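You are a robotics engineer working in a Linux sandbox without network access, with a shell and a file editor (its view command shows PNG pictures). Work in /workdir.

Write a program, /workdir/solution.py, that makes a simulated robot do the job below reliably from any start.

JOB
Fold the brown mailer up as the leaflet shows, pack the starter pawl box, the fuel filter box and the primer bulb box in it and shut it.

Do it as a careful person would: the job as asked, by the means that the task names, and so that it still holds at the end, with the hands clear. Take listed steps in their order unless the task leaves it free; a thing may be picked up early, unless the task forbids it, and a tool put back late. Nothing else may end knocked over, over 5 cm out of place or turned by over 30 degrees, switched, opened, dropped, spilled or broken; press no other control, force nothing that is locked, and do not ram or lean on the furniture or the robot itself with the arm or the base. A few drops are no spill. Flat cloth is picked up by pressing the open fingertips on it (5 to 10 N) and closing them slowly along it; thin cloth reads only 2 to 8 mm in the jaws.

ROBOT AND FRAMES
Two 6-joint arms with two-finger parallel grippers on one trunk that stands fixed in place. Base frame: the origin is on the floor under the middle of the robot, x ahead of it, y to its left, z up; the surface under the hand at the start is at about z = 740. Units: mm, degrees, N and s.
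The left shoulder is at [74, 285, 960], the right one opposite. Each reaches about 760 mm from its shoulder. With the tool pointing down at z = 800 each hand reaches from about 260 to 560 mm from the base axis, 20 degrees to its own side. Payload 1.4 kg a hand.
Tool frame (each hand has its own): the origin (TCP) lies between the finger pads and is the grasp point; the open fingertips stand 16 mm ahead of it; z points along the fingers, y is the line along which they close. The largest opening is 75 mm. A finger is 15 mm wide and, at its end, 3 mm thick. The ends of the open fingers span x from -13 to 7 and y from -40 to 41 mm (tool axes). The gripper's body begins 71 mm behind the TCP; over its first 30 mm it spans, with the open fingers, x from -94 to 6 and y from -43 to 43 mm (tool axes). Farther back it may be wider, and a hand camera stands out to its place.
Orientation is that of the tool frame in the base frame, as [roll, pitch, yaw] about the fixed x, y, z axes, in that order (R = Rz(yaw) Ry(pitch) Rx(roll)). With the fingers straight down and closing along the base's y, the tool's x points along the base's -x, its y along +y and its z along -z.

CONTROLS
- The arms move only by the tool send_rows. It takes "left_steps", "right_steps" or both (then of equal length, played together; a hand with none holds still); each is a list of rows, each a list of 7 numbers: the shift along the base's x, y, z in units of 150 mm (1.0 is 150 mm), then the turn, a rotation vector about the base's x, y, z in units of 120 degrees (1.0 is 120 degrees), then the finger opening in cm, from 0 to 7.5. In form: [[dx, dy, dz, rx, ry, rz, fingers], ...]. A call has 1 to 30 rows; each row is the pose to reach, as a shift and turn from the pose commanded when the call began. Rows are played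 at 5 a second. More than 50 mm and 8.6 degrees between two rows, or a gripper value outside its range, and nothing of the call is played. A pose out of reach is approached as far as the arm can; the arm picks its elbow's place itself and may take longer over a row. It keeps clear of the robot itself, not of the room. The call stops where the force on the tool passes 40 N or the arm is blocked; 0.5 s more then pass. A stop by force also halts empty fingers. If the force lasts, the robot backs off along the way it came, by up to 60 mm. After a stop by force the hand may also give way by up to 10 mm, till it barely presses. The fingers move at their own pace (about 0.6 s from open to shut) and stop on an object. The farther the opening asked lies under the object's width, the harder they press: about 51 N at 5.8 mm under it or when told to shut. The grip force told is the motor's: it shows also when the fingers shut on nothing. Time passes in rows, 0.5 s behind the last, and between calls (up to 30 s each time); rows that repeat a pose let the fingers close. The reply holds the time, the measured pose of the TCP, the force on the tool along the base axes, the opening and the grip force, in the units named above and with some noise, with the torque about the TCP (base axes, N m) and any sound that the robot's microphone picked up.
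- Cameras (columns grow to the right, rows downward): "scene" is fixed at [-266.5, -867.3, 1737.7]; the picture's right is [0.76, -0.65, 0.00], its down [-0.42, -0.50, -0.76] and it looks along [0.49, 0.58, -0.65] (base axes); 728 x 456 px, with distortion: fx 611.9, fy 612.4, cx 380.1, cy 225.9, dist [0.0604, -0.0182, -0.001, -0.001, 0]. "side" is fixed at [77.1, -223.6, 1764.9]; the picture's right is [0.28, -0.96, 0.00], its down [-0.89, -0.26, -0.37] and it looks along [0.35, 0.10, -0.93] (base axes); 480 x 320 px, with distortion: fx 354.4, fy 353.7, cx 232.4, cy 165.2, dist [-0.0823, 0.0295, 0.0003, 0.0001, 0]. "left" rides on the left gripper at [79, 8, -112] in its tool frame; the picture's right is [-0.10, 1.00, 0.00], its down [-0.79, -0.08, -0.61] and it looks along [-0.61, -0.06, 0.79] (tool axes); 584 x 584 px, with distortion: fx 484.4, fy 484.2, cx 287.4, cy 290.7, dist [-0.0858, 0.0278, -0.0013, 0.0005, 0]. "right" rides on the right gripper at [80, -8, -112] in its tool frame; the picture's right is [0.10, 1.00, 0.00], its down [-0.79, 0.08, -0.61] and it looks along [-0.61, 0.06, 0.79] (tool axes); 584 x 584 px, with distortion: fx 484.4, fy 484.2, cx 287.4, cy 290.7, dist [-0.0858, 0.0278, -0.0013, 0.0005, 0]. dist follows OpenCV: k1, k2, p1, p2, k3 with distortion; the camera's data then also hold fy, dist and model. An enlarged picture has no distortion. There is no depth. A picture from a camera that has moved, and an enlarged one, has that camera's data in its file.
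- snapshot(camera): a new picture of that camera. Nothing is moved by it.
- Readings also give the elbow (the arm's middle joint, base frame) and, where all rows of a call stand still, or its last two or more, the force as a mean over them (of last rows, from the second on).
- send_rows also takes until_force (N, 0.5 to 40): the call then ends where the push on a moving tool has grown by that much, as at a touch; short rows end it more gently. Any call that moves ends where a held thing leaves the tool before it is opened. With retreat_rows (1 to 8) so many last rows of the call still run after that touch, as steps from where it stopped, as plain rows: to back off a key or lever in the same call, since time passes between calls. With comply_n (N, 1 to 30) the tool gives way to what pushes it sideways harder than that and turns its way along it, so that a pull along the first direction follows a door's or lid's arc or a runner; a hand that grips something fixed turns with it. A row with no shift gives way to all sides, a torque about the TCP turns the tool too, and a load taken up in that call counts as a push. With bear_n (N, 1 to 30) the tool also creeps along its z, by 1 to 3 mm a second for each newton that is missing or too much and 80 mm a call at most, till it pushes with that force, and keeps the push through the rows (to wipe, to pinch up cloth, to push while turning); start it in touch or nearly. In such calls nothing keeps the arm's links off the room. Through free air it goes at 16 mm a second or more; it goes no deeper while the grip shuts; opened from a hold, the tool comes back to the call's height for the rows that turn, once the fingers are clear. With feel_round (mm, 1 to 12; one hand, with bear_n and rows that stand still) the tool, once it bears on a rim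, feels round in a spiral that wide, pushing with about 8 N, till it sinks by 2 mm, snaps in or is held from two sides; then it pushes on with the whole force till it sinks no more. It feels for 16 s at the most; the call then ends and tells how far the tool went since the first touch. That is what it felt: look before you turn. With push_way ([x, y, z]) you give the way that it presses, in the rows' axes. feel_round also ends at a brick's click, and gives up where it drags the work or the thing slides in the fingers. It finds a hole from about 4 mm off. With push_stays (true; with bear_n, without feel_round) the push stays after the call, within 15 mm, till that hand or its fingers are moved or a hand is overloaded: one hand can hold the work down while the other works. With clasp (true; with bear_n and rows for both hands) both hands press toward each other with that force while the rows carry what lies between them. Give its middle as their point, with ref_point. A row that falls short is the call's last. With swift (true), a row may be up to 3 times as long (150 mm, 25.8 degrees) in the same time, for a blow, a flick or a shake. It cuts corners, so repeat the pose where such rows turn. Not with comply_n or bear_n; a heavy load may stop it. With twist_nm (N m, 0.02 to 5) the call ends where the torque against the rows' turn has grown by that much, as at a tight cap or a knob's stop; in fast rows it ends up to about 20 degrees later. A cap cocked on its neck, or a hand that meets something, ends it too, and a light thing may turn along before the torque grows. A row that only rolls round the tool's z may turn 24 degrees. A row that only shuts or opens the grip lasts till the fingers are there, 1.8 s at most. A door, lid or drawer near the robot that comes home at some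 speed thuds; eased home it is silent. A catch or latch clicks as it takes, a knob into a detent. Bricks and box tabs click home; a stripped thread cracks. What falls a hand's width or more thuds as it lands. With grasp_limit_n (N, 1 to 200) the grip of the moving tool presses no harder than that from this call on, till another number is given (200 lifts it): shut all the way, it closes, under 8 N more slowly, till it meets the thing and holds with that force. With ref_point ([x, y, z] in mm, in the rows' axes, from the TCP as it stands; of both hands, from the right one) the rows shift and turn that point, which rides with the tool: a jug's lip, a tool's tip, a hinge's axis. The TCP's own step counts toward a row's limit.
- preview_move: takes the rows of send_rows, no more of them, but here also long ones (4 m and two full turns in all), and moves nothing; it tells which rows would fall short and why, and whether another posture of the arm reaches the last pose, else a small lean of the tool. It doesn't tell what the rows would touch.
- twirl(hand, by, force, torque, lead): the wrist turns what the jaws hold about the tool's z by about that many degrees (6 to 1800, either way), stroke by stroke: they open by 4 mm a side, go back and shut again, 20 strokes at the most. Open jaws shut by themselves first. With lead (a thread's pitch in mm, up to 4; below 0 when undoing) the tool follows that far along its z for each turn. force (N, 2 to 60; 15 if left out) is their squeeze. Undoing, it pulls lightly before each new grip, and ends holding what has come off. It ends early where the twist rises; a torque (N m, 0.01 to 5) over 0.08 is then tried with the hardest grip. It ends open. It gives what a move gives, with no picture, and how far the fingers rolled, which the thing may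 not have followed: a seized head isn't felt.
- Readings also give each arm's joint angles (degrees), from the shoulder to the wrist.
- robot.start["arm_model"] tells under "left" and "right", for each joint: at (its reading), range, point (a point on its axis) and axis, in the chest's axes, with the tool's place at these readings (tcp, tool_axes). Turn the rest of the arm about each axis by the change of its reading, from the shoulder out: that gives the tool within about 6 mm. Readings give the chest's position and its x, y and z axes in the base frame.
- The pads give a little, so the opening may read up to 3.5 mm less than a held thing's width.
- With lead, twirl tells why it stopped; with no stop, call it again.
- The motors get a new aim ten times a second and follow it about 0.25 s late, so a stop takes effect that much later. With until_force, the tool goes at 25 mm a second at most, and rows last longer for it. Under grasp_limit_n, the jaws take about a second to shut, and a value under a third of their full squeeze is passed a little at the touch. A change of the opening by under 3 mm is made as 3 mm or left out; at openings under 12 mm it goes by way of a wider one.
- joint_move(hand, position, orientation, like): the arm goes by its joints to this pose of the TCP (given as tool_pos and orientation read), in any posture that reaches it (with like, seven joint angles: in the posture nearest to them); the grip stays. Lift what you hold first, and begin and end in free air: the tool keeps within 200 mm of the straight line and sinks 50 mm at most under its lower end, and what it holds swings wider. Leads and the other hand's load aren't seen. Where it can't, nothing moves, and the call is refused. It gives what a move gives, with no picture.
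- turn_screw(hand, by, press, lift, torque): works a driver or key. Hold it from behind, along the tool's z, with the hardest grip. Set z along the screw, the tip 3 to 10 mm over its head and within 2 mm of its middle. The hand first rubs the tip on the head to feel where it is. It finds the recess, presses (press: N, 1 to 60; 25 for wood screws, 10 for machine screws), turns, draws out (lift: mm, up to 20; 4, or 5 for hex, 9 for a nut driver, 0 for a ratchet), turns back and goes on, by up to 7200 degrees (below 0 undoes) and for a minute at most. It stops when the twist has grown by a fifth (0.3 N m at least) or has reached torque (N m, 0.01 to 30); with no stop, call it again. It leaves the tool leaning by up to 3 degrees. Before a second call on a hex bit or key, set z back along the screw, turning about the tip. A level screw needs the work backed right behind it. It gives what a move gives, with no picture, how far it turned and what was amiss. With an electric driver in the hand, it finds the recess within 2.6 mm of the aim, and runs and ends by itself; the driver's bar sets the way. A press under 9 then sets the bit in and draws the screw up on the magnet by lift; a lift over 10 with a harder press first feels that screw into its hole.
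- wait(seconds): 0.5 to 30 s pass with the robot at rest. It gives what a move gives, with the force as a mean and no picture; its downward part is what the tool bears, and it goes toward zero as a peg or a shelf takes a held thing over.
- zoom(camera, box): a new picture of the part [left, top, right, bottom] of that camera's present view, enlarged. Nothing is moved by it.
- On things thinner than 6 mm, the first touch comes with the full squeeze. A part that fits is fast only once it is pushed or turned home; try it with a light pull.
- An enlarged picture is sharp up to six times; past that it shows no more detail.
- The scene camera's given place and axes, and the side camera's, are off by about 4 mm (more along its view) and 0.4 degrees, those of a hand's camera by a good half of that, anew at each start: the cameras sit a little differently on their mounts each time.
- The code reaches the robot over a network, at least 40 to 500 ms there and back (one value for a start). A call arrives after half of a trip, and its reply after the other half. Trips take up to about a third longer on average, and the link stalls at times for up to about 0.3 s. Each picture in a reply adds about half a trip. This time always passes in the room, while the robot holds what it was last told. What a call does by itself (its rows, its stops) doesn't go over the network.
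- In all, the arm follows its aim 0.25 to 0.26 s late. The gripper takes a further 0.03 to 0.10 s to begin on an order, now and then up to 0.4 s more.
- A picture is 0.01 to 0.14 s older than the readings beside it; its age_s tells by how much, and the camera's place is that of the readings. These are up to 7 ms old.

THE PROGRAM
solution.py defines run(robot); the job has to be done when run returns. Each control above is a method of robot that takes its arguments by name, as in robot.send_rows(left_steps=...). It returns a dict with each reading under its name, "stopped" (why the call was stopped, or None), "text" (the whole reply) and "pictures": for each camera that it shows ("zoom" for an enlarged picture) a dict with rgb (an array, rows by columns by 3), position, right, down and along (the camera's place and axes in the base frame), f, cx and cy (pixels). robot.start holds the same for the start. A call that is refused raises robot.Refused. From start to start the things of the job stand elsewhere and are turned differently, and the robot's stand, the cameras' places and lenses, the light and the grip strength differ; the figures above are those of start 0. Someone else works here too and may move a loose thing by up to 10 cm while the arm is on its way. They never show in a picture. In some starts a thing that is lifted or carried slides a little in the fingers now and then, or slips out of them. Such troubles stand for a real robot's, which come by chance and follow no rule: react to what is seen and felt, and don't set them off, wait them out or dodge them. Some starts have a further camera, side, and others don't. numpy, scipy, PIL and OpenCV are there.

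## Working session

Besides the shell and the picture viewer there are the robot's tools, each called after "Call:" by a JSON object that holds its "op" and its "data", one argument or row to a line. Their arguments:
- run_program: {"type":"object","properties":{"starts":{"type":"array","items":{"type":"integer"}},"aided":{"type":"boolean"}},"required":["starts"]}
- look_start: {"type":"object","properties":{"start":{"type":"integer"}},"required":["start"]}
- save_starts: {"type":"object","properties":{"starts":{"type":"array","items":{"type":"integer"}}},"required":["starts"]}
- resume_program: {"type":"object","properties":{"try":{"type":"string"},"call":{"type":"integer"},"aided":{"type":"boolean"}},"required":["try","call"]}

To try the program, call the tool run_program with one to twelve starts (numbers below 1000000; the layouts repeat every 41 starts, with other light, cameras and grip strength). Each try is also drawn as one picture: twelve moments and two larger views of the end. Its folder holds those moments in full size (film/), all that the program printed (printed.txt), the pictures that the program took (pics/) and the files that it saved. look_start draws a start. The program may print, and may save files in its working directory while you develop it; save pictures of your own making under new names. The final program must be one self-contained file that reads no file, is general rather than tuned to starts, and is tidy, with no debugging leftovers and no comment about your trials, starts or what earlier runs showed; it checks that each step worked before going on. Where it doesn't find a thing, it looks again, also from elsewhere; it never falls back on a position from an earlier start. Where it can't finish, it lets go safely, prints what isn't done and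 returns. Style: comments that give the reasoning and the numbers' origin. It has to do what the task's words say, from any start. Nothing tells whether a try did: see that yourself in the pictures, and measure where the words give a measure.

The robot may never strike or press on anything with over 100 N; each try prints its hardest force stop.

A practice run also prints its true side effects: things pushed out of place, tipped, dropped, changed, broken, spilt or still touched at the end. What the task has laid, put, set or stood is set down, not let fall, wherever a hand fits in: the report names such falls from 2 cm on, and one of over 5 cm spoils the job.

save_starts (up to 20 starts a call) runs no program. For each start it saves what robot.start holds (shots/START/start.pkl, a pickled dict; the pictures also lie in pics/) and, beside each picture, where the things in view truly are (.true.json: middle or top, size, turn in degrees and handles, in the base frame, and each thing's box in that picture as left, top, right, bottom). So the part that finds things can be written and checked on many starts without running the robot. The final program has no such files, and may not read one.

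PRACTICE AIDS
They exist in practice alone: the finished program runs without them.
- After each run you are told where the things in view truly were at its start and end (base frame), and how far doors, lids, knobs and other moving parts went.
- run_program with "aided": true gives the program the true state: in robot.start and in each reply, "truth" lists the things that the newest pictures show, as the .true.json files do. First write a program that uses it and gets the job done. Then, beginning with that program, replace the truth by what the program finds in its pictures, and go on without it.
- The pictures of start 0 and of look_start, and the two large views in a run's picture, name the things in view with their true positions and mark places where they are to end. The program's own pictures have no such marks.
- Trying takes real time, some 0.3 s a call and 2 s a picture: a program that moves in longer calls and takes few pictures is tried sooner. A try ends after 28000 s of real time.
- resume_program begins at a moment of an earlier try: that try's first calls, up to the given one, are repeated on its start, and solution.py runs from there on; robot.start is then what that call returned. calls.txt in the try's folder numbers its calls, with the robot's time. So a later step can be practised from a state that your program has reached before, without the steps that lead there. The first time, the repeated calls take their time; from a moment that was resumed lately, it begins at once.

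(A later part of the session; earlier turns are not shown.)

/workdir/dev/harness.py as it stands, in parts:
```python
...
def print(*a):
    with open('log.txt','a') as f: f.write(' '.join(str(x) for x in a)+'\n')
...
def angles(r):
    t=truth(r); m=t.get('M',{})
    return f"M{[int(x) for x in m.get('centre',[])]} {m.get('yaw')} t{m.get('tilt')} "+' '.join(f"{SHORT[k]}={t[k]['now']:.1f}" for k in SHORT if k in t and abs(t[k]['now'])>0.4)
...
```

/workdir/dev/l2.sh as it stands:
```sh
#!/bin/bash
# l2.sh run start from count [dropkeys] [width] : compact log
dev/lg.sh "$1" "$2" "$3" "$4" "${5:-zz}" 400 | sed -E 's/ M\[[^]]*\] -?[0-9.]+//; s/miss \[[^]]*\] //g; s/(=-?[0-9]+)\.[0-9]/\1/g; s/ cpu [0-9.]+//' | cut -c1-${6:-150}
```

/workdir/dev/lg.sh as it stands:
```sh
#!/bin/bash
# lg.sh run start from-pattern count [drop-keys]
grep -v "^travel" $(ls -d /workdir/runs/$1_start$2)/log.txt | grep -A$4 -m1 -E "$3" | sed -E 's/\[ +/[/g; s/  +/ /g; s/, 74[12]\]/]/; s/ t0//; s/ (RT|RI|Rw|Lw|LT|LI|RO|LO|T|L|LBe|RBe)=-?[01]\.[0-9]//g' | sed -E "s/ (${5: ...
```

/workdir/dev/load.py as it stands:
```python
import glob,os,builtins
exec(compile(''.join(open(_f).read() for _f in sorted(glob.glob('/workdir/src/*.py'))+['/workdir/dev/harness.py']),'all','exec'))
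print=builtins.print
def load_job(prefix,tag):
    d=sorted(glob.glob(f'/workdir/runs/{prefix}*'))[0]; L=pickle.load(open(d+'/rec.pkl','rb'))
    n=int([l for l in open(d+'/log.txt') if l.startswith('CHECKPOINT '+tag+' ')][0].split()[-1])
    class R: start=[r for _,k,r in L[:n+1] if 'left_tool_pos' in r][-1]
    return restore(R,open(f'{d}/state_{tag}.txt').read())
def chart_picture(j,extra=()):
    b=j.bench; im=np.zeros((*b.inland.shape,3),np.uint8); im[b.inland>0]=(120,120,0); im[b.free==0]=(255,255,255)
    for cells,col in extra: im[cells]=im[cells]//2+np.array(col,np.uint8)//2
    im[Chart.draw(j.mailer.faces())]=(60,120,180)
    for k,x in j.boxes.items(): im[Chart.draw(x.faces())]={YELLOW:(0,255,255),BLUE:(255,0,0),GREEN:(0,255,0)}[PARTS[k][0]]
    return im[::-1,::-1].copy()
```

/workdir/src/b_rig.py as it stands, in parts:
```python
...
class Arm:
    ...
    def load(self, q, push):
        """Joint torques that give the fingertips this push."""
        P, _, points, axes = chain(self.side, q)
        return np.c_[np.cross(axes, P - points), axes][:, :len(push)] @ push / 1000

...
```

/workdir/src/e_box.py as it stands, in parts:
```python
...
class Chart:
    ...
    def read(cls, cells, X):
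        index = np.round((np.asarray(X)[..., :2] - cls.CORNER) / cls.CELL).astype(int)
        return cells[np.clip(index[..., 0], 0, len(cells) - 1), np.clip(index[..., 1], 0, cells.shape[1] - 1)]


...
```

```bash
cd /workdir && dev/l2.sh 088 47 "STAGE 11" 40 "F|B|RO|RT|RI|LO|LT|LI|RFe|RBe|LFe|LBe|Rw|Lw" 170 | tail -28; python3 - <<'E'
import pickle
L=pickle.load(open('/workdir/runs/088_start47/rec.pkl','rb'))
for i,(n,k,r) in enumerate(L):
    if 'out of reach' in r.get('text',''): print(i,list(k),[l[:260] for l in r['text'].split('\n') if 'reach' in l],r['left_tool_pos'],r['right_tool_pos'])
E
```

```text
push 68 l [3.3 46.9 189.1] F[0.2 0.1 -0.8] o75 L=6 T=65
push 82 l [3.3 40.5 176.2] F[0.5 0.6 -3.2] o75 L=8 T=81
push 96 l [2.4 40.2 165.8] F[0.3 1.3 -2.8] o75 L=9 T=97
push 110 l [1.9 51.3 161.6] F[0.6 1.8 -3.1] o75 L=4 T=111
hooked l [0.9 29.8 144.8] F[-0.3 0.3 -0.6] o42 L=4 T=126
While shutting the lid: a move was stopped: out of reach.
OBS 535 [381.7 -6.2 -94.9] moved [-5.7 -11.5 1.8] err [-2.3 0.8 0.1] fit 0.025 back 91/nan lid -0/1 tuck 68/69
pinched ('left', -45, -1) 4/4 l [-45.7 -57.2 35.9] F[-0.1 -0.1 0.1] o12
carried l [-57.3 -41.1 37.5] F[-0.1 0.1 0. ] o2 t1
OBS 552 [394.5 -0.4 -98. ] moved [-3.5 -0.4 0. ] err [-2.5 0.6 0. ] fit 0.022 back 91/nan lid -0/0 tuck 69/69
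pinched 2.5 r [57.3 -56.2 42.7] F[-0.5 0. -0.7] o2 T=69
holding r [56.1 -55.5 44. ] F[-0.2 0.2 -8.5] o2 T=69
push 54 l [1.3 65.3 197.1] F[0.3 0. 0.1] o75 T=69
push 68 l [1.8 47. 187.5] F[0.1 -0.1 -0.4] o75 L=4 T=72
push 82 l [2. 39.9 172.8] F[0. 0.2 -1.3] o75 L=6 T=89
push 96 l [1.3 41.5 162.5] F[0.2 0.9 -2. ] o75 L=7 T=104
push 110 l [0.8 50.7 158.5] F[0.4 1.1 -1.9] o75 L=3 T=115
hooked l [0.4 29.8 146.1] F[-0.2 0.3 -0.7] o42 L=4 T=125
While shutting the lid: a move was stopped: out of reach.
OBS 572 [390.3 -11.3 -96.4] moved [-5.3 -10.8 1.6] err [-2.7 -0.3 -0.4] fit 0.024 back 91/nan lid -0/0 tuck 71/72
pinched 2.5 r [55.2 -58.1 44.1] F[-0.3 0.2 -0.2] o2 T=71
holding r [54. -57. 44.9] F[-0.4 0.4 -8.5] o2 T=71
push 54 l [2.4 66.5 197.3] F[0. -0.1 0.6] o75 T=71
push 68 l [2.5 48.1 186.3] F[0.1 -0.1 -0.1] o75 L=4 T=74
push 82 l [2. 40.3 172.4] F[-0.1 0.1 -0.5] o75 L=6 T=90
push 96 l [1.6 41.5 161.2] F[-0.5 0.4 -0.6] o75 L=7 T=106
push 110 l [1.2 52.9 158.2] F[0.4 1. -2.5] o75 L=2 T=118
hooked l [0.5 29.4 145.8] F[-0.1 0.5 -1.2] o42 L=4 T=126
527 ['right_steps'] ['right hand out of reach, approached as far as the arm can: row 2 (row 2: the arm would meet the other arm; short by 22.0 mm and 4.0 degrees)'] [419.9, 4.8, 901.5] [328.3, -49.3, 793.0]
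564 ['right_steps'] ['right hand out of reach, approached as far as the arm can: row 2 (row 2: the arm would meet the other arm; short by 23.0 mm and 5.0 degrees)'] [428.0, -1.2, 902.8] [334.1, -54.8, 793.3]
584 ['right_steps'] ['right hand out of reach, approached as far as the arm can: row 2 (row 2: the arm would meet the other arm; short by 22.0 mm and 4.0 degrees)'] [421.6, -11.5, 902.7] [330.2, -65.2, 794.3]
```

```bash
cd /workdir && python3 - <<'E'
import pickle,numpy as np,glob
np.set_printoptions(precision=2,suppress=True)
L=pickle.load(open('/workdir/runs/088_start47/rec.pkl','rb'))
n,k,r=L[527]; print(np.array(k['right_steps'])[:,[0,1,2,6]]*[150,150,150,10]); print(r['text'][:700]); print(r['stopped'], r['clock']-L[526][2]['clock'])
for d in sorted(glob.glob('runs/08[78]_start*')):
    L=pickle.load(open(d+'/rec.pkl','rb'))
    for i,(n,k,r) in enumerate(L):
        if r.get('stopped') or 'out of reach' in r.get('text',''): print(d[5:],i,(r['stopped'] or [l for l in r['text'].split('\n') if 'reach' in l][0])[:150])
E
```

```text
[[ 14.51  15.63  13.94   0.  ]
 [ 28.25  30.68  29.6    0.  ]
 [ 28.25  30.68  29.6   30.  ]
 [ 28.25  30.68  29.6   30.  ]
 [ 28.25  30.68  29.6   30.  ]
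 [ 23.79  14.58  47.02  30.  ]
 [ 22.45   3.23  60.3   30.  ]
 [ 21.1   -8.11  73.59  30.  ]
 [ 24.9  -16.78  91.26  30.  ]]
clock: 941.7
left_tool_pos: [419.9, 4.8, 901.5]
left_orientation: [178.5, 25.4, 85.6]
left_ft_force: [-0.8, -0.5, 0.3]
left_wrist_torque: [-0.07, 0.04, -0.04]
left_opening: 42.2
left_grip_force: 2.4
left_joint angles: [36.4, 35.8, 0.0, 75.2, 53.5, 69.6, -54.9]
left_elbow: [201.2, 196.0, 1173.9]
right_tool_pos: [328.3, -49.3, 793.0]
right_orientation: [-179.6, 39.4, -95.4]
right_ft_force: [-1.5, -0.8, 6.7]
right_wrist_torque: [0.05, -0.05, 0.01]
right_opening: 2.5
right_grip_force: 60.3
right_joint angles: [34.6, 21.5, 0.0, 131.5, -1.2, 61.2, -42.5]
right_elbow: [156.0, -234.1, 1206.2]
right hand out of reach, approached as far as the arm can: row 2 (row 2: the arm would meet the other arm; s
None 1.0
087_start42 314 right hand out of reach, approached as far as the arm can: row 2 (row 2: the arm would meet the other arm; short by 10.0 mm and 2.0 degrees)
087_start46 108 stopped in row 1 (left hand): the arm was blocked (hand on something outside); the commanded pose is now the measured one
087_start46 124 stopped in row 3 (left hand): the arm was blocked (hand on something outside); the commanded pose is now the measured one
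087_start46 145 stopped in row 3 (left hand): the arm was blocked (hand on something outside); the commanded pose is now the measured one
087_start52 517 stopped in row 3 (left hand): the held thing left the tool; the commanded pose is now the measured one
088_start42 495 stopped in row 2 (left hand): the held thing left the tool; the commanded pose is now the measured one
088_start44 172 stopped in row 3 (right hand): the force on the tool passed its limit at 40 N (the readings are from after the stop); the commanded pose is now the me
088_start44 199 stopped in row 3 (right hand): the force on the tool passed its limit at 40 N (the readings are from after the stop); the commanded pose is now the me
088_start44 574 stopped in row 2 (left hand): the held thing left the tool; the commanded pose is now the measured one
088_start46 368 stopped in row 17 (left hand): the held thing left the tool; the commanded pose is now the measured one
088_start47 527 right hand out of reach, approached as far as the arm can: row 2 (row 2: the arm would meet the other arm; short by 22.0 mm and 4.0 degrees)
088_start47 564 right hand out of reach, approached as far as the arm can: row 2 (row 2: the arm would meet the other arm; short by 23.0 mm and 5.0 degrees)
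088_start47 584 right hand out of reach, approached as far as the arm can: row 2 (row 2: the arm would meet the other arm; short by 22.0 mm and 4.0 degrees)
088_start48 141 stopped in row 2 (left hand): the force on the tool passed its limit at 40 N (the readings are from after the stop); the commanded pose is now the mea
088_start49 494 stopped in row 2 (left hand): the held thing left the tool; the commanded pose is now the measured one
088_start53 524 stopped in row 2 (left hand): the held thing left the tool; the commanded pose is now the measured one
```

```bash
cd /workdir && for s in 44 48; do grep -v "^travel" runs/088_start$s/log.txt | grep -B7 "^While" | sed -E 's/\[ +/[/g; s/  +/ /g; s/ cpu [0-9.]+//' | cut -c1-210 | head -18; done
```

```text
OBS 155 t0 [398.4 -39.6 0.7] moved [-0.5 0.3 -0.1] err [7.4 0.4 -0.3] fit 0.003 front 68/67 back 1/0 lid -2/-0
edge l [47.6 250.4 3.8] miss [-2.4 -0.2 1.3] F[0.1 -5.8 -3.8] o70 M[391, -40, 741] 1.0 t0 F=67.4
crack 5 4 r228.5 l [48.3 249.7 20.4] miss [-1.7 -0.1 -2.5] F[-0.3 -5.7 1.4] o70 M[391, -40, 741] 1.0 t0 F=67.4 B=2.3 L=2.6
crack 10 9 r228.6 l [47.7 247.5 40.2] miss [-2.3 0.2 -2.5] F[-0.3 -5.9 1.6] o70 M[391, -40, 741] 1.0 t0 F=67.4 B=4.8 L=5.7 T=1.4
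crack 15 15 r227.9 l [47.7 242.4 61.4] miss [-2.3 -0.7 -0.9] F[-0.2 -6. 0.5] o70 M[391, -40, 741] 1.0 t0 F=67.4 B=7.5 L=8.9 T=2.9
crack 20 20 r227.6 l [47.4 236.2 80.8] miss [-2.6 -0.9 -0.6] F[-0.2 -5.9 0.3] o69 M[391, -40, 741] 1.0 t0 F=67.4 B=10.0 L=11.9 T=4.5
crack 25 25 r226.8 l [47.2 228.3 97.9] miss [-2.8 -1.3 -1.9] F[-0.2 -5.6 0.8] o70 M[391, -40, 741] 1.0 t0 F=67.4 B=12.1 L=14.9 T=5.9
While raising the front and back walls: a move was stopped: stopped in row 3 (right hand): the force on the tool passed its limit at 40 N (the readings are from after the stop); the commanded pose is now the me
--
edge l [49.4 248.4 4. ] miss [-0.6 -2.2 1.6] F[-0.1 -5.3 -3.7] o72 M[392, -43, 741] 1.0 t0 F=67.2 L=1.1
crack 5 5 r227.4 l [49.6 247.5 22.1] miss [-0.4 -2.3 -0.9] F[-0.5 -5.1 1.8] o72 M[392, -43, 741] 1.0 t0 F=67.2 B=1.5 L=5.4
crack 10 10 r227.0 l [49.6 244.7 42. ] miss [-0.4 -2.6 -0.7] F[-0.4 -5.3 0.9] o72 M[392, -43, 741] 1.0 t0 F=67.2 B=4.0 L=8.5 T=1.3
crack 15 15 r226.0 l [49.1 239.7 61. ] miss [-0.9 -3.3 -1.2] F[-0.4 -5.2 0.9] o72 M[392, -43, 741] 1.0 t0 F=67.2 B=6.9 L=11.0 T=2.5
crack 20 20 r224.9 l [49. 233.1 78.8] miss [-1. -4. -2.5] F[-0.3 -5.1 1. ] o72 M[392, -43, 741] 1.0 t0 F=67.2 B=8.8 L=14.3 T=4.1
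crack 25 25 r224.0 l [49. 225. 96.9] miss [-1. -4.6 -2.9] F[-0.3 -5. 0.3] o72 M[392, -43, 741] 1.0 t0 F=67.2 B=11.2 L=17.4 T=5.5
crack 30 30 r222.0 l [48.9 213.7 114.5] miss [-1.1 -6.7 -3.1] F[-0.1 -4.6 0. ] o72 M[392, -43, 741] 1.0 t0 F=67.2 B=12.0 L=23.4 T=5.7
While raising the front and back walls: a move was stopped: stopped in row 3 (right hand): the force on the tool passed its limit at 40 N (the readings are from after the stop); the commanded pose is now the me
edge r [-48.4 255.7 3.2] miss [1.6 5.1 0.8] F[-0.3 -6.3 -4.3] o71 M[368, 30, 741] -178.0 t0 F=67.4
crack 5 5 r228.0 r [-48.3 248.2 21.4] miss [1.7 -1.6 -1.5] F[0.2 -5.1 2.1] o71 M[368, 30, 741] -178.0 t0 F=67.4 B=2.5 L=2.6
crack 10 10 r227.5 r [-48.3 245.3 41.4] miss [1.7 -2. -1.3] F[0.2 -5.2 1.9] o71 M[368, 30, 741] -178.0 t0 F=67.4 B=5.0 L=5.7 T=1.3
crack 15 15 r227.4 r [-48.1 240.9 61.5] miss [1.9 -2.1 -0.8] F[0.2 -5.3 1.4] o71 M[368, 30, 741] -178.0 t0 F=67.4 B=7.6 L=8.6 T=2.7
crack 20 20 r226.9 r [-48.1 234.6 80.2] miss [1.9 -2.6 -1.1] F[0.2 -5.2 1.1] o71 M[368, 30, 741] -178.0 t0 F=67.4 B=10.0 L=11.6 T=4.2
crack 25 25 r226.1 r [-48. 227. 97.4] miss [2. -2.6 -2.5] F[0.2 -5. 1.1] o71 M[368, 30, 741] -178.0 t0 F=67.4 B=12.5 L=14.3 T=5.4
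crack 30 30 r225.0 r [-48.4 217.1 114.5] miss [1.6 -3.3 -3.1] F[0.2 -5.4 -0. ] o71 M[368, 30, 741] -178.0 t0 F=67.4 B=13.4 L=19.6 T=5.9
While raising the front and back walls: a move was stopped: stopped in row 2 (left hand): the force on the tool passed its limit at 40 N (the readings are from after the stop); the commanded pose is now the mea
```

```bash
cd /workdir && python3 - <<'E'
import pickle,numpy as np,glob
np.set_printoptions(precision=1,suppress=True)
L=pickle.load(open('runs/088_start44/rec.pkl','rb'))
for i in range(157,175):
    n,k,r=L[i]
    if 'right_ft_force' in r: print(i,[x for x in k if 'steps' in x],np.array(r['right_tool_pos']),np.array(r['right_ft_force']),np.array(r['right_joint angles']))
for d in sorted(glob.glob('runs/08[78]_start*')):
    L=pickle.load(open(d+'/rec.pkl','rb'))
    F=[(np.linalg.norm(r[h+'_ft_force']),i,h[0]) for i,(n,k,r) in enumerate(L) if 'left_ft_force' in r for h in('left','right')]
    out=[]
    for f,i,h in sorted(F,reverse=True):
        if all(abs(i-j)>25 for _,j,_ in out) and len(out)<4: out.append((round(f),i,h))
    print(d[5:],out)
E
```

```text
157 ['right_steps'] [418.2 -63.3 772.3] [ 0.1 -0.9  1.1] [25.6 51.   0.  81.4 43.1 76.1 26. ]
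158 ['right_steps'] [419.7 -65.1 772.1] [-0.4  0.2  0.3] [25.3 51.   0.  81.5 42.9 76.1 26. ]
159 ['right_steps'] [418.1 -67.2 769.2] [-0.8  0.3  0.9] [25.1 51.   0.  82.2 42.4 76.1 26. ]
160 ['right_steps'] [417.6 -66.8 769.1] [-3.2 -2.8  1.6] [25.2 51.   0.  82.1 42.5 76.1 26. ]
161 ['right_steps'] [419.2 -64.4 771.3] [2.5 0.2 0.1] [25.4 50.9  0.  81.7 42.6 76.1 26. ]
162 ['right_steps'] [417.7 -66.7 757.9] [-0.1 -1.7 22.5] [25.5 52.4  0.  82.3 41.  76.6 25.9]
163 ['left_steps'] [417.6 -66.7 757.9] [ 1.9 -1.5 20.6] [25.5 52.4  0.  82.3 41.  76.6 25.9]
164 ['left_steps'] [417.6 -66.6 757.9] [ 1.  -1.3 20.9] [25.5 52.4  0.  82.3 41.  76.6 25.9]
165 ['left_steps'] [417.6 -66.6 757.9] [-0.2 -2.8 21.7] [25.4 52.4  0.  82.3 41.  76.6 25.9]
166 ['left_steps'] [417.7 -66.7 757.8] [ 0.8 -1.4 22. ] [25.4 52.4  0.  82.4 41.  76.5 25.9]
167 ['left_steps'] [417.6 -66.7 757.9] [ 0.8 -1.7 21. ] [25.4 52.3  0.  82.4 41.  76.5 25.9]
168 ['left_steps'] [417.6 -66.7 757.9] [ 1.  -2.1 21.1] [25.4 52.3  0.  82.4 41.  76.5 25.9]
169 ['left_steps'] [417.7 -66.7 757.9] [ 1.3 -2.2 21.9] [25.4 52.3  0.  82.4 41.  76.5 25.9]
170 ['left_steps'] [417.7 -66.7 757.9] [ 0.7 -1.1 22. ] [25.4 52.3  0.  82.4 41.  76.5 25.9]
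171 ['left_steps'] [417.7 -66.7 757.9] [ 1.6 -2.3 21.6] [25.4 52.3  0.  82.4 41.  76.5 25.9]
172 ['left_steps'] [415.9 -65.4 761.4] [ 2.   0.5 -0.3] [25.2 52.1  0.  82.3 41.6 75.4 26. ]
173 ['left_steps'] [416.1 -66.1 760.9] [ 1.1 -0.1 -0.3] [25.2 52.1  0.  82.3 41.5 75.7 26. ]
174 ['right_steps'] [416.3 -84.6 822.6] [ 1.6  0.4 -1.1] [23.3 44.3  0.  81.2 51.  76.1 23.7]
087_start42 [(26, 115, 'r'), (23, 275, 'l'), (23, 152, 'l'), (22, 394, 'l')]
087_start43 [(25, 119, 'r'), (21, 164, 'l'), (20, 344, 'r'), (19, 276, 'l')]
087_start45 [(25, 113, 'r'), (24, 156, 'l'), (22, 370, 'l'), (20, 291, 'l')]
087_start46 [(24, 107, 'r'), (24, 144, 'r'), (12, 81, 'r'), (8, 24, 'l')]
087_start47 [(26, 125, 'r'), (22, 172, 'l'), (19, 198, 'r'), (14, 97, 'r')]
087_start49 [(26, 122, 'l'), (22, 149, 'r'), (21, 176, 'r'), (18, 210, 'l')]
087_start51 [(27, 140, 'l'), (22, 183, 'r'), (22, 229, 'l'), (15, 101, 'l')]
087_start52 [(26, 114, 'l'), (21, 145, 'r'), (20, 318, 'r'), (20, 355, 'l')]
088_start42 [(25, 111, 'r'), (24, 158, 'l'), (23, 353, 'l'), (21, 256, 'l')]
088_start43 [(6, 30, 'l'), (5, 56, 'r'), (4, 1, 'l'), (3, 82, 'l')]
088_start44 [(24, 131, 'l'), (23, 212, 'r'), (23, 243, 'r'), (23, 162, 'r')]
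088_start46 [(24, 116, 'r'), (22, 312, 'r'), (20, 159, 'l'), (20, 521, 'r')]
088_start47 [(24, 132, 'r'), (22, 178, 'l'), (22, 369, 'l'), (21, 257, 'r')]
088_start48 [(25, 110, 'r'), (22, 362, 'l'), (21, 136, 'l'), (21, 181, 'l')]
088_start49 [(25, 109, 'l'), (24, 169, 'r'), (21, 143, 'r'), (21, 415, 'l')]
088_start50 [(25, 115, 'l'), (23, 357, 'l'), (21, 161, 'r'), (21, 300, 'l')]
088_start51 [(24, 137, 'l'), (22, 292, 'l'), (22, 190, 'r'), (22, 376, 'l')]
088_start53 [(24, 135, 'l'), (23, 183, 'r'), (22, 376, 'l'), (21, 342, 'r')]
```

```bash
cd /workdir && cat > /tmp/t.py <<'E'
exec(open('/workdir/dev/load.py').read())
np.set_printoptions(precision=1,suppress=True)
for s,calls in ((44,(171,172,198,199)),(48,(140,141))):
    L=pickle.load(open(f'runs/088_start{s}/rec.pkl','rb'))
    for i in calls:
        n,k,r=L[i]; h=[x for x in k if 'steps' in x][0]
        print(s,i,h,len(k[h]),(np.array(k[h])[:,:3]*150)[[0,-1]].tolist().__repr__()[:0],(np.array(k[h])[:,:3]*150).round().tolist(),r[h[:-6]+'_tool_pos'],round(r['clock']-L[i-1][2]['clock'],2),angles(r),[l for l in r['text'].split('\n') if l.startswith('heard')])
print(r['text'][-600:])
E
python3 /tmp/t.py | cut -c1-420
```

```text
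44 171 left_steps 3  [[-0.0, -2.0, 6.0], [-0.0, -5.0, 11.0], [-0.0, -7.0, 17.0]] [434.2, 189.1, 854.0] 1.4 M[391, -40, 741] 1.0 t0 F=67.4 B=12.1 L=14.9 T=5.9 []
44 172 left_steps 3  [[0.0, -3.0, 5.0], [0.0, -6.0, 11.0], [0.0, -8.0, 16.0]] [436.7, 175.7, 868.2] 1.5 M[392, -40, 742] 1.0 t0 F=67.3 L=1.9 T=0.5 []
44 198 left_steps 3  [[-0.0, -3.0, 5.0], [-0.0, -6.0, 11.0], [0.0, -8.0, 16.0]] [437.5, 172.9, 870.4] 1.4 M[392, -43, 741] 1.0 t0 F=67.2 B=12.0 L=23.4 T=5.7 []
44 199 left_steps 3  [[-3.0, 35.0, -1.0], [-1.0, 48.0, 4.0], [-2.0, 57.0, 9.0]] [439.2, 181.4, 873.2] 1.3 M[392, -43, 742] 1.0 t0 F=67.2 L=4.5 []
48 140 right_steps 3  [[-0.0, 3.0, 5.0], [-0.0, 6.0, 11.0], [-1.0, 11.0, 17.0]] [422.7, -185.7, 870.9] 1.3 M[368, 30, 741] -178.0 t0 F=67.4 B=13.4 L=19.6 T=5.9 []
48 141 right_steps 3  [[1.0, -39.0, -7.0], [2.0, -47.0, 2.0], [2.0, -56.0, 7.0]] [423.1, -188.3, 871.6] 1.1 M[368, 30, 742] -178.0 t0 F=67.4 L=2.9 []
on: [174.2, -2.5, 179.9]
right_ft_force: [-0.5, -0.3, 0.5]
right_wrist_torque: [-0.05, -0.01, 0.0]
right_opening: 70.8
right_grip_force: 0.1
right_joint angles: [12.9, 37.6, 0.0, 79.9, 63.5, 83.7, 13.1]
right_elbow: [237.2, -260.0, 1169.0]
right joints allow a turn about the tool's z of: [100.0, -130.0]
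chest position: [0.3, -0.1, 959.9]
chest axes: [[1.0, 0.0, 0.0], [0.0, 1.0, 0.0], [0.0, 0.0, 1.0]]
stops so far: 1, the hardest at 40 N
stopped in row 2 (left hand): the force on the tool passed its limit at 40 N (the readings are from after the stop); the commanded pose is now the measured one
```

```bash
cd /workdir && for d in runs/088_start*; do grep -v "^travel" $d/log.txt | grep -B1 -A1 -E "^down . \[[^]]*\] miss" | grep -E "^(crack|down|under)" | head -9 | sed -E 's/\[ +/[/g; s/  +/ /g; s/ miss \[[^]]*\]//; s/ F\[[^]]*\]//; s/ M\[[^]]*\] -?[0-9.]+ t[0-9]//; s/ o[0-9]+//; s/ [lr] \[[^ ]* [^ ]* / z/; s/\]//' | grep -v "^under" | head -4 | tr '\n' '|' | cut -c1-200; echo; done
```

```text
down z5.3 |down z5.2 |crack 35 27 r65.4 z32.3 F=29.7|down z3.  F=9.7|


down z5.9 |down z6.5 |crack 45 30 r64.1 z33.9 F=30.5|down z2.4 F=9.8|

down z4.3 |down z9.9 |crack 35 26 r65.3 z30.9 F=26.2|down z0.5 F=8.3|

down z4.4 |down z6.1 |crack 35 29 r61.4 z32.9 F=28.0|down z1.7 F=8.3|

down z4.2 |crack 45 29 r65.2 z33.3 F=30.0|down z1.3 F=9.7|crack 30 30 r222.1 z114.  F=67.3 B=12.4 L=22.8 T=5.4|

down z5.5 |down z5.7 |crack 45 28 r63.9 z31.4 F=27.9|down z1.9 F=9.2|

down z8.6 |down z2.6 |crack 35 33 r64.1 z37.4 F=33.1|down z0.7 F=11.8|

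down z6.4 |down z4.  |down z5.8 |crack 35 26 r63.9 z30.7 F=26.4|

down z4.8 |down z5.3 |down z7.4 |crack 35 26 r64.7 z30.9 F=27.4|
```

```bash
cd /workdir && for d in runs/088_start* runs/087_start*; do grep -v "^travel" $d/log.txt | grep -A1 -E "^crack [0-9]+ [0-9]+ r2" | grep -B1 "^down" | sed -E 's/\[ +/[/g; s/  +/ /g; s/ miss \[[^]]*\]//; s/ F\[[^]]*\]//; s/ M\[[^]]*\] -?[0-9.]+ t[0-9]//; s/ o[0-9]+//; s/ [lr] \[[^]]*\]//; s/ F=[0-9.]+//' | tr '\n' '|' | cut -c1-200; echo; done | grep .
```

```text
crack 30 30 r225.6 B=12.7 L=21.4 T=6.0|down L=3.7|
crack 30 30 r219.7 B=10.6 L=26.2 T=5.3|down L=5.8 T=0.6|
crack 30 30 r225.2 B=13.0 L=21.0 T=6.0|down L=3.7|
crack 30 30 r225.6 B=13.3 L=20.4 T=6.0|down L=3.2|
crack 30 30 r222.1 B=12.4 L=22.8 T=5.4|down L=4.3 T=0.5|
crack 30 30 r224.3 B=13.0 L=21.1 T=5.9|down L=3.7|
crack 30 33 r209.5 L=2.7 LO=0.6|down L=2.7 LO=0.6|
crack 30 33 r206.7 L=2.2|down L=2.2|
crack 30 34 r202.3 L=2.2|down L=2.2|
crack 30 29 r226.0 B=13.3 L=19.8 T=5.9|down L=2.9|
crack 30 30 r225.4 B=13.0 L=20.6 T=5.9 RO=0.5|down L=3.3 RO=0.5|
crack 30 31 r215.4 L=2.5|down L=2.5|
crack 30 30 r226.3 B=13.4 L=21.2 T=6.1|down L=3.6|
crack 30 30 r224.4 B=13.4 L=20.2 T=5.7 RFe=-0.6 LFe=-0.6|down L=3.1 RFe=-0.6 LFe=-0.6|
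crack 30 30 r226.5 B=13.3 L=20.4 T=5.9|down L=3.0|
crack 30 29 r225.2 B=13.1 L=20.2 T=5.9|down L=3.4|
```

```bash
cd /workdir && python3 - <<'E'
import pickle,numpy as np,glob
np.set_printoptions(precision=0,suppress=True)
for d,rng in (('087_start46',range(107,114)),('088_start47',range(526,531)),('087_start42',range(313,318))):
  L=pickle.load(open(f'runs/{d}/rec.pkl','rb'))
  for i in rng:
    n,k,r=L[i]
    if 'right_ft_force' in r: print(d[-2:],i,n,[(x[0],np.array(k[x][-1][:3])*150) for x in k if 'steps' in x],*[np.array(r[h+x]) for h in('left','right') for x in('_tool_pos','_ft_force')])
E
```

```text
46 107 send_rows [('l', array([  9., -11.,  35.]))] [390.  85. 765.] [-2. 16. -2.] [396.  -2. 752.] [-1. -6. 23.]
46 108 send_rows [('l', array([ 0., -4.,  9.]))] [385.  91. 770.] [ 0.  1. -1.] [396.  -3. 760.] [ 1. -0.  0.]
46 109 send_rows [('l', array([ 5.,  8., 76.]))] [394.  90. 841.] [ 2. -0. -2.] [397.  -4. 757.] [-0. -0.  0.]
46 110 send_rows [('r', array([ 15., -51.,  53.]))] [395.  90. 840.] [-1. -0. -2.] [409. -54. 796.] [-1.  0. -1.]
46 111 send_rows [('l', array([ -8., 108., 198.]))] [ 389.  195. 1041.] [-2. -0. -3.] [409. -54. 796.] [ 1.  0. -2.]
46 112 joint_move [] [ 382.  204. 1042.] [ 4. -1.  2.] [409. -54. 796.] [-0. -0. -1.]
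46 113 send_rows [('r', array([ -37., -170.,  226.]))] [ 382.  204. 1042.] [2. 0. 1.] [ 378. -221. 1024.] [-0.  1. -1.]
47 526 send_rows [('l', array([-33.,   2.,  -1.]))] [420.   5. 902.] [ 1. -0.  0.] [328. -50. 792.] [-1. -2. 12.]
47 527 send_rows [('r', array([ 25., -17.,  91.]))] [420.   5. 902.] [-1. -0.  0.] [328. -49. 793.] [-2. -1.  7.]
47 528 send_rows [('l', array([ 5., 35., 69.]))] [426.  38. 959.] [-2.  1. -2.] [328. -49. 793.] [-1. -2.  7.]
47 529 send_rows [('r', array([ -2., -44.,  60.]))] [426.  38. 959.] [-1. -1. -1.] [ 314. -106.  836.] [-2. -0. -1.]
47 530 send_rows [('l', array([-34., 186.,  66.]))] [ 396.  222. 1034.] [ 4. -2.  2.] [ 314. -106.  836.] [-1.  1. -1.]
42 313 send_rows [('r', array([ -0., -17.,  -6.]))] [337.  81. 786.] [-2.  4. 19.] [362. -84. 784.] [-2. -1.  4.]
42 314 send_rows [('r', array([ 9., 23., -4.]))] [337.  81. 786.] [-0.  3. 18.] [364. -79. 777.] [-1. -1.  1.]
42 315 send_rows [('l', array([ 4., 17., 74.]))] [316. 111. 821.] [-0. -0. -1.] [365. -80. 776.] [-3. -2.  3.]
42 316 send_rows [('r', array([-23.,   1.,  70.]))] [315. 112. 821.] [ 0. -0. -2.] [336. -88. 833.] [ 0.  0. -1.]
42 317 send_rows [('l', array([ 22., 121., 177.]))] [339. 232. 999.] [-0.  0. -1.] [336. -87. 833.] [ 1. -0. -1.]
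```

```bash
cd /workdir && for d in runs/088_start* runs/087_start45 runs/087_start52; do echo -n "${d: -2}: "; grep -E "^(box|gripped)" $d/log.txt | grep -A1 -E "^box.*\([-0-9]+, -?1, -?[1-9]" | sed -E 's/\[ +/[/g; s/  +/ /g; s/^box [a-z]+ ([a-z]+) box/\1/; s/ seen.*//; s/^gripped ([0-9.]+) .*/-> \1/' | tr '\n' ' '; echo; done; ls shots | tr '\n' ' '; python3 - <<'E'
import json,glob,numpy as np
for s in range(20):
    seen={}
    for f in glob.glob(f'/workdir/shots/{s}/pics/*.true.json'):
        T=json.load(open(f)); T=T if isinstance(T,list) else T.get('things',T)
        for t in T:
            if t['name'].endswith('box'): seen[t['name'].split()[1]]=t
    o=[]
    for k,t in seen.items():
        x,y=t['centre'][:2]; r=np.hypot(x-60,abs(y)-300)
        if r<260 or r>520: o.append(f"{k} ({x:.0f},{y:.0f}) r{r:.0f} yaw{t.get('yaw')}")
    print(s,len(seen),*o)
E
```

```text
42: 
43: bulb right (-15, -1, -22) [207.3 -381.7 750. ] 48.6 -> 0.0 bulb right (-15, -1, -22) [206.4 -381.2 750. ] 45.6 
44: 
46: 
47: bulb right (0, 1, 12) [0.5 -569.5 750. ] 72.4 -> 41.2 
48: pawl left (37, -1, 30) [670.9 148.5 751. ] 73.8 -> 28.8 
49: 
50: 
51: 
53: 
45: 
52: filter left (37, -1, 30) [681.7 101.9 752. ] 56.3 -> 37.2 
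0 1 10 11 12 13 14 15 16 17 18 19 2 3 4 41 42 43 44 45 46 47 48 49 5 50 51 52 53 54 55 56 57 58 59 6 60 7 8 9 0 3 filter (525,61) r523 yaw7.0 bulb (555,-469) r523 yaw-143.0
1 3
2 3 pawl (261,216) r218 yaw105.0 bulb (212,-384) r174 yaw-133.0
3 3 bulb (600,-518) r582 yaw-67.0
4 3 filter (283,246) r229 yaw57.0
5 3 pawl (651,85) r629 yaw-15.0 filter (286,221) r239 yaw-111.0
6 3
7 3 pawl (673,148) r632 yaw-107.0 filter (668,280) r608 yaw132.0
8 3
9 3 pawl (240,219) r197 yaw115.0
10 3 filter (286,340) r230 yaw-58.0 bulb (257,-258) r201 yaw-77.0
11 3 filter (690,108) r659 yaw56.0 bulb (656,-369) r600 yaw124.0
12 3
13 3 filter (686,136) r647 yaw36.0
14 3 filter (599,109) r572 yaw109.0 bulb (275,-325) r216 yaw48.0
15 3
16 3 pawl (263,379) r218 yaw56.0
17 3 bulb (595,-429) r550 yaw17.0
18 3
19 3 pawl (591,289) r531 yaw116.0
```

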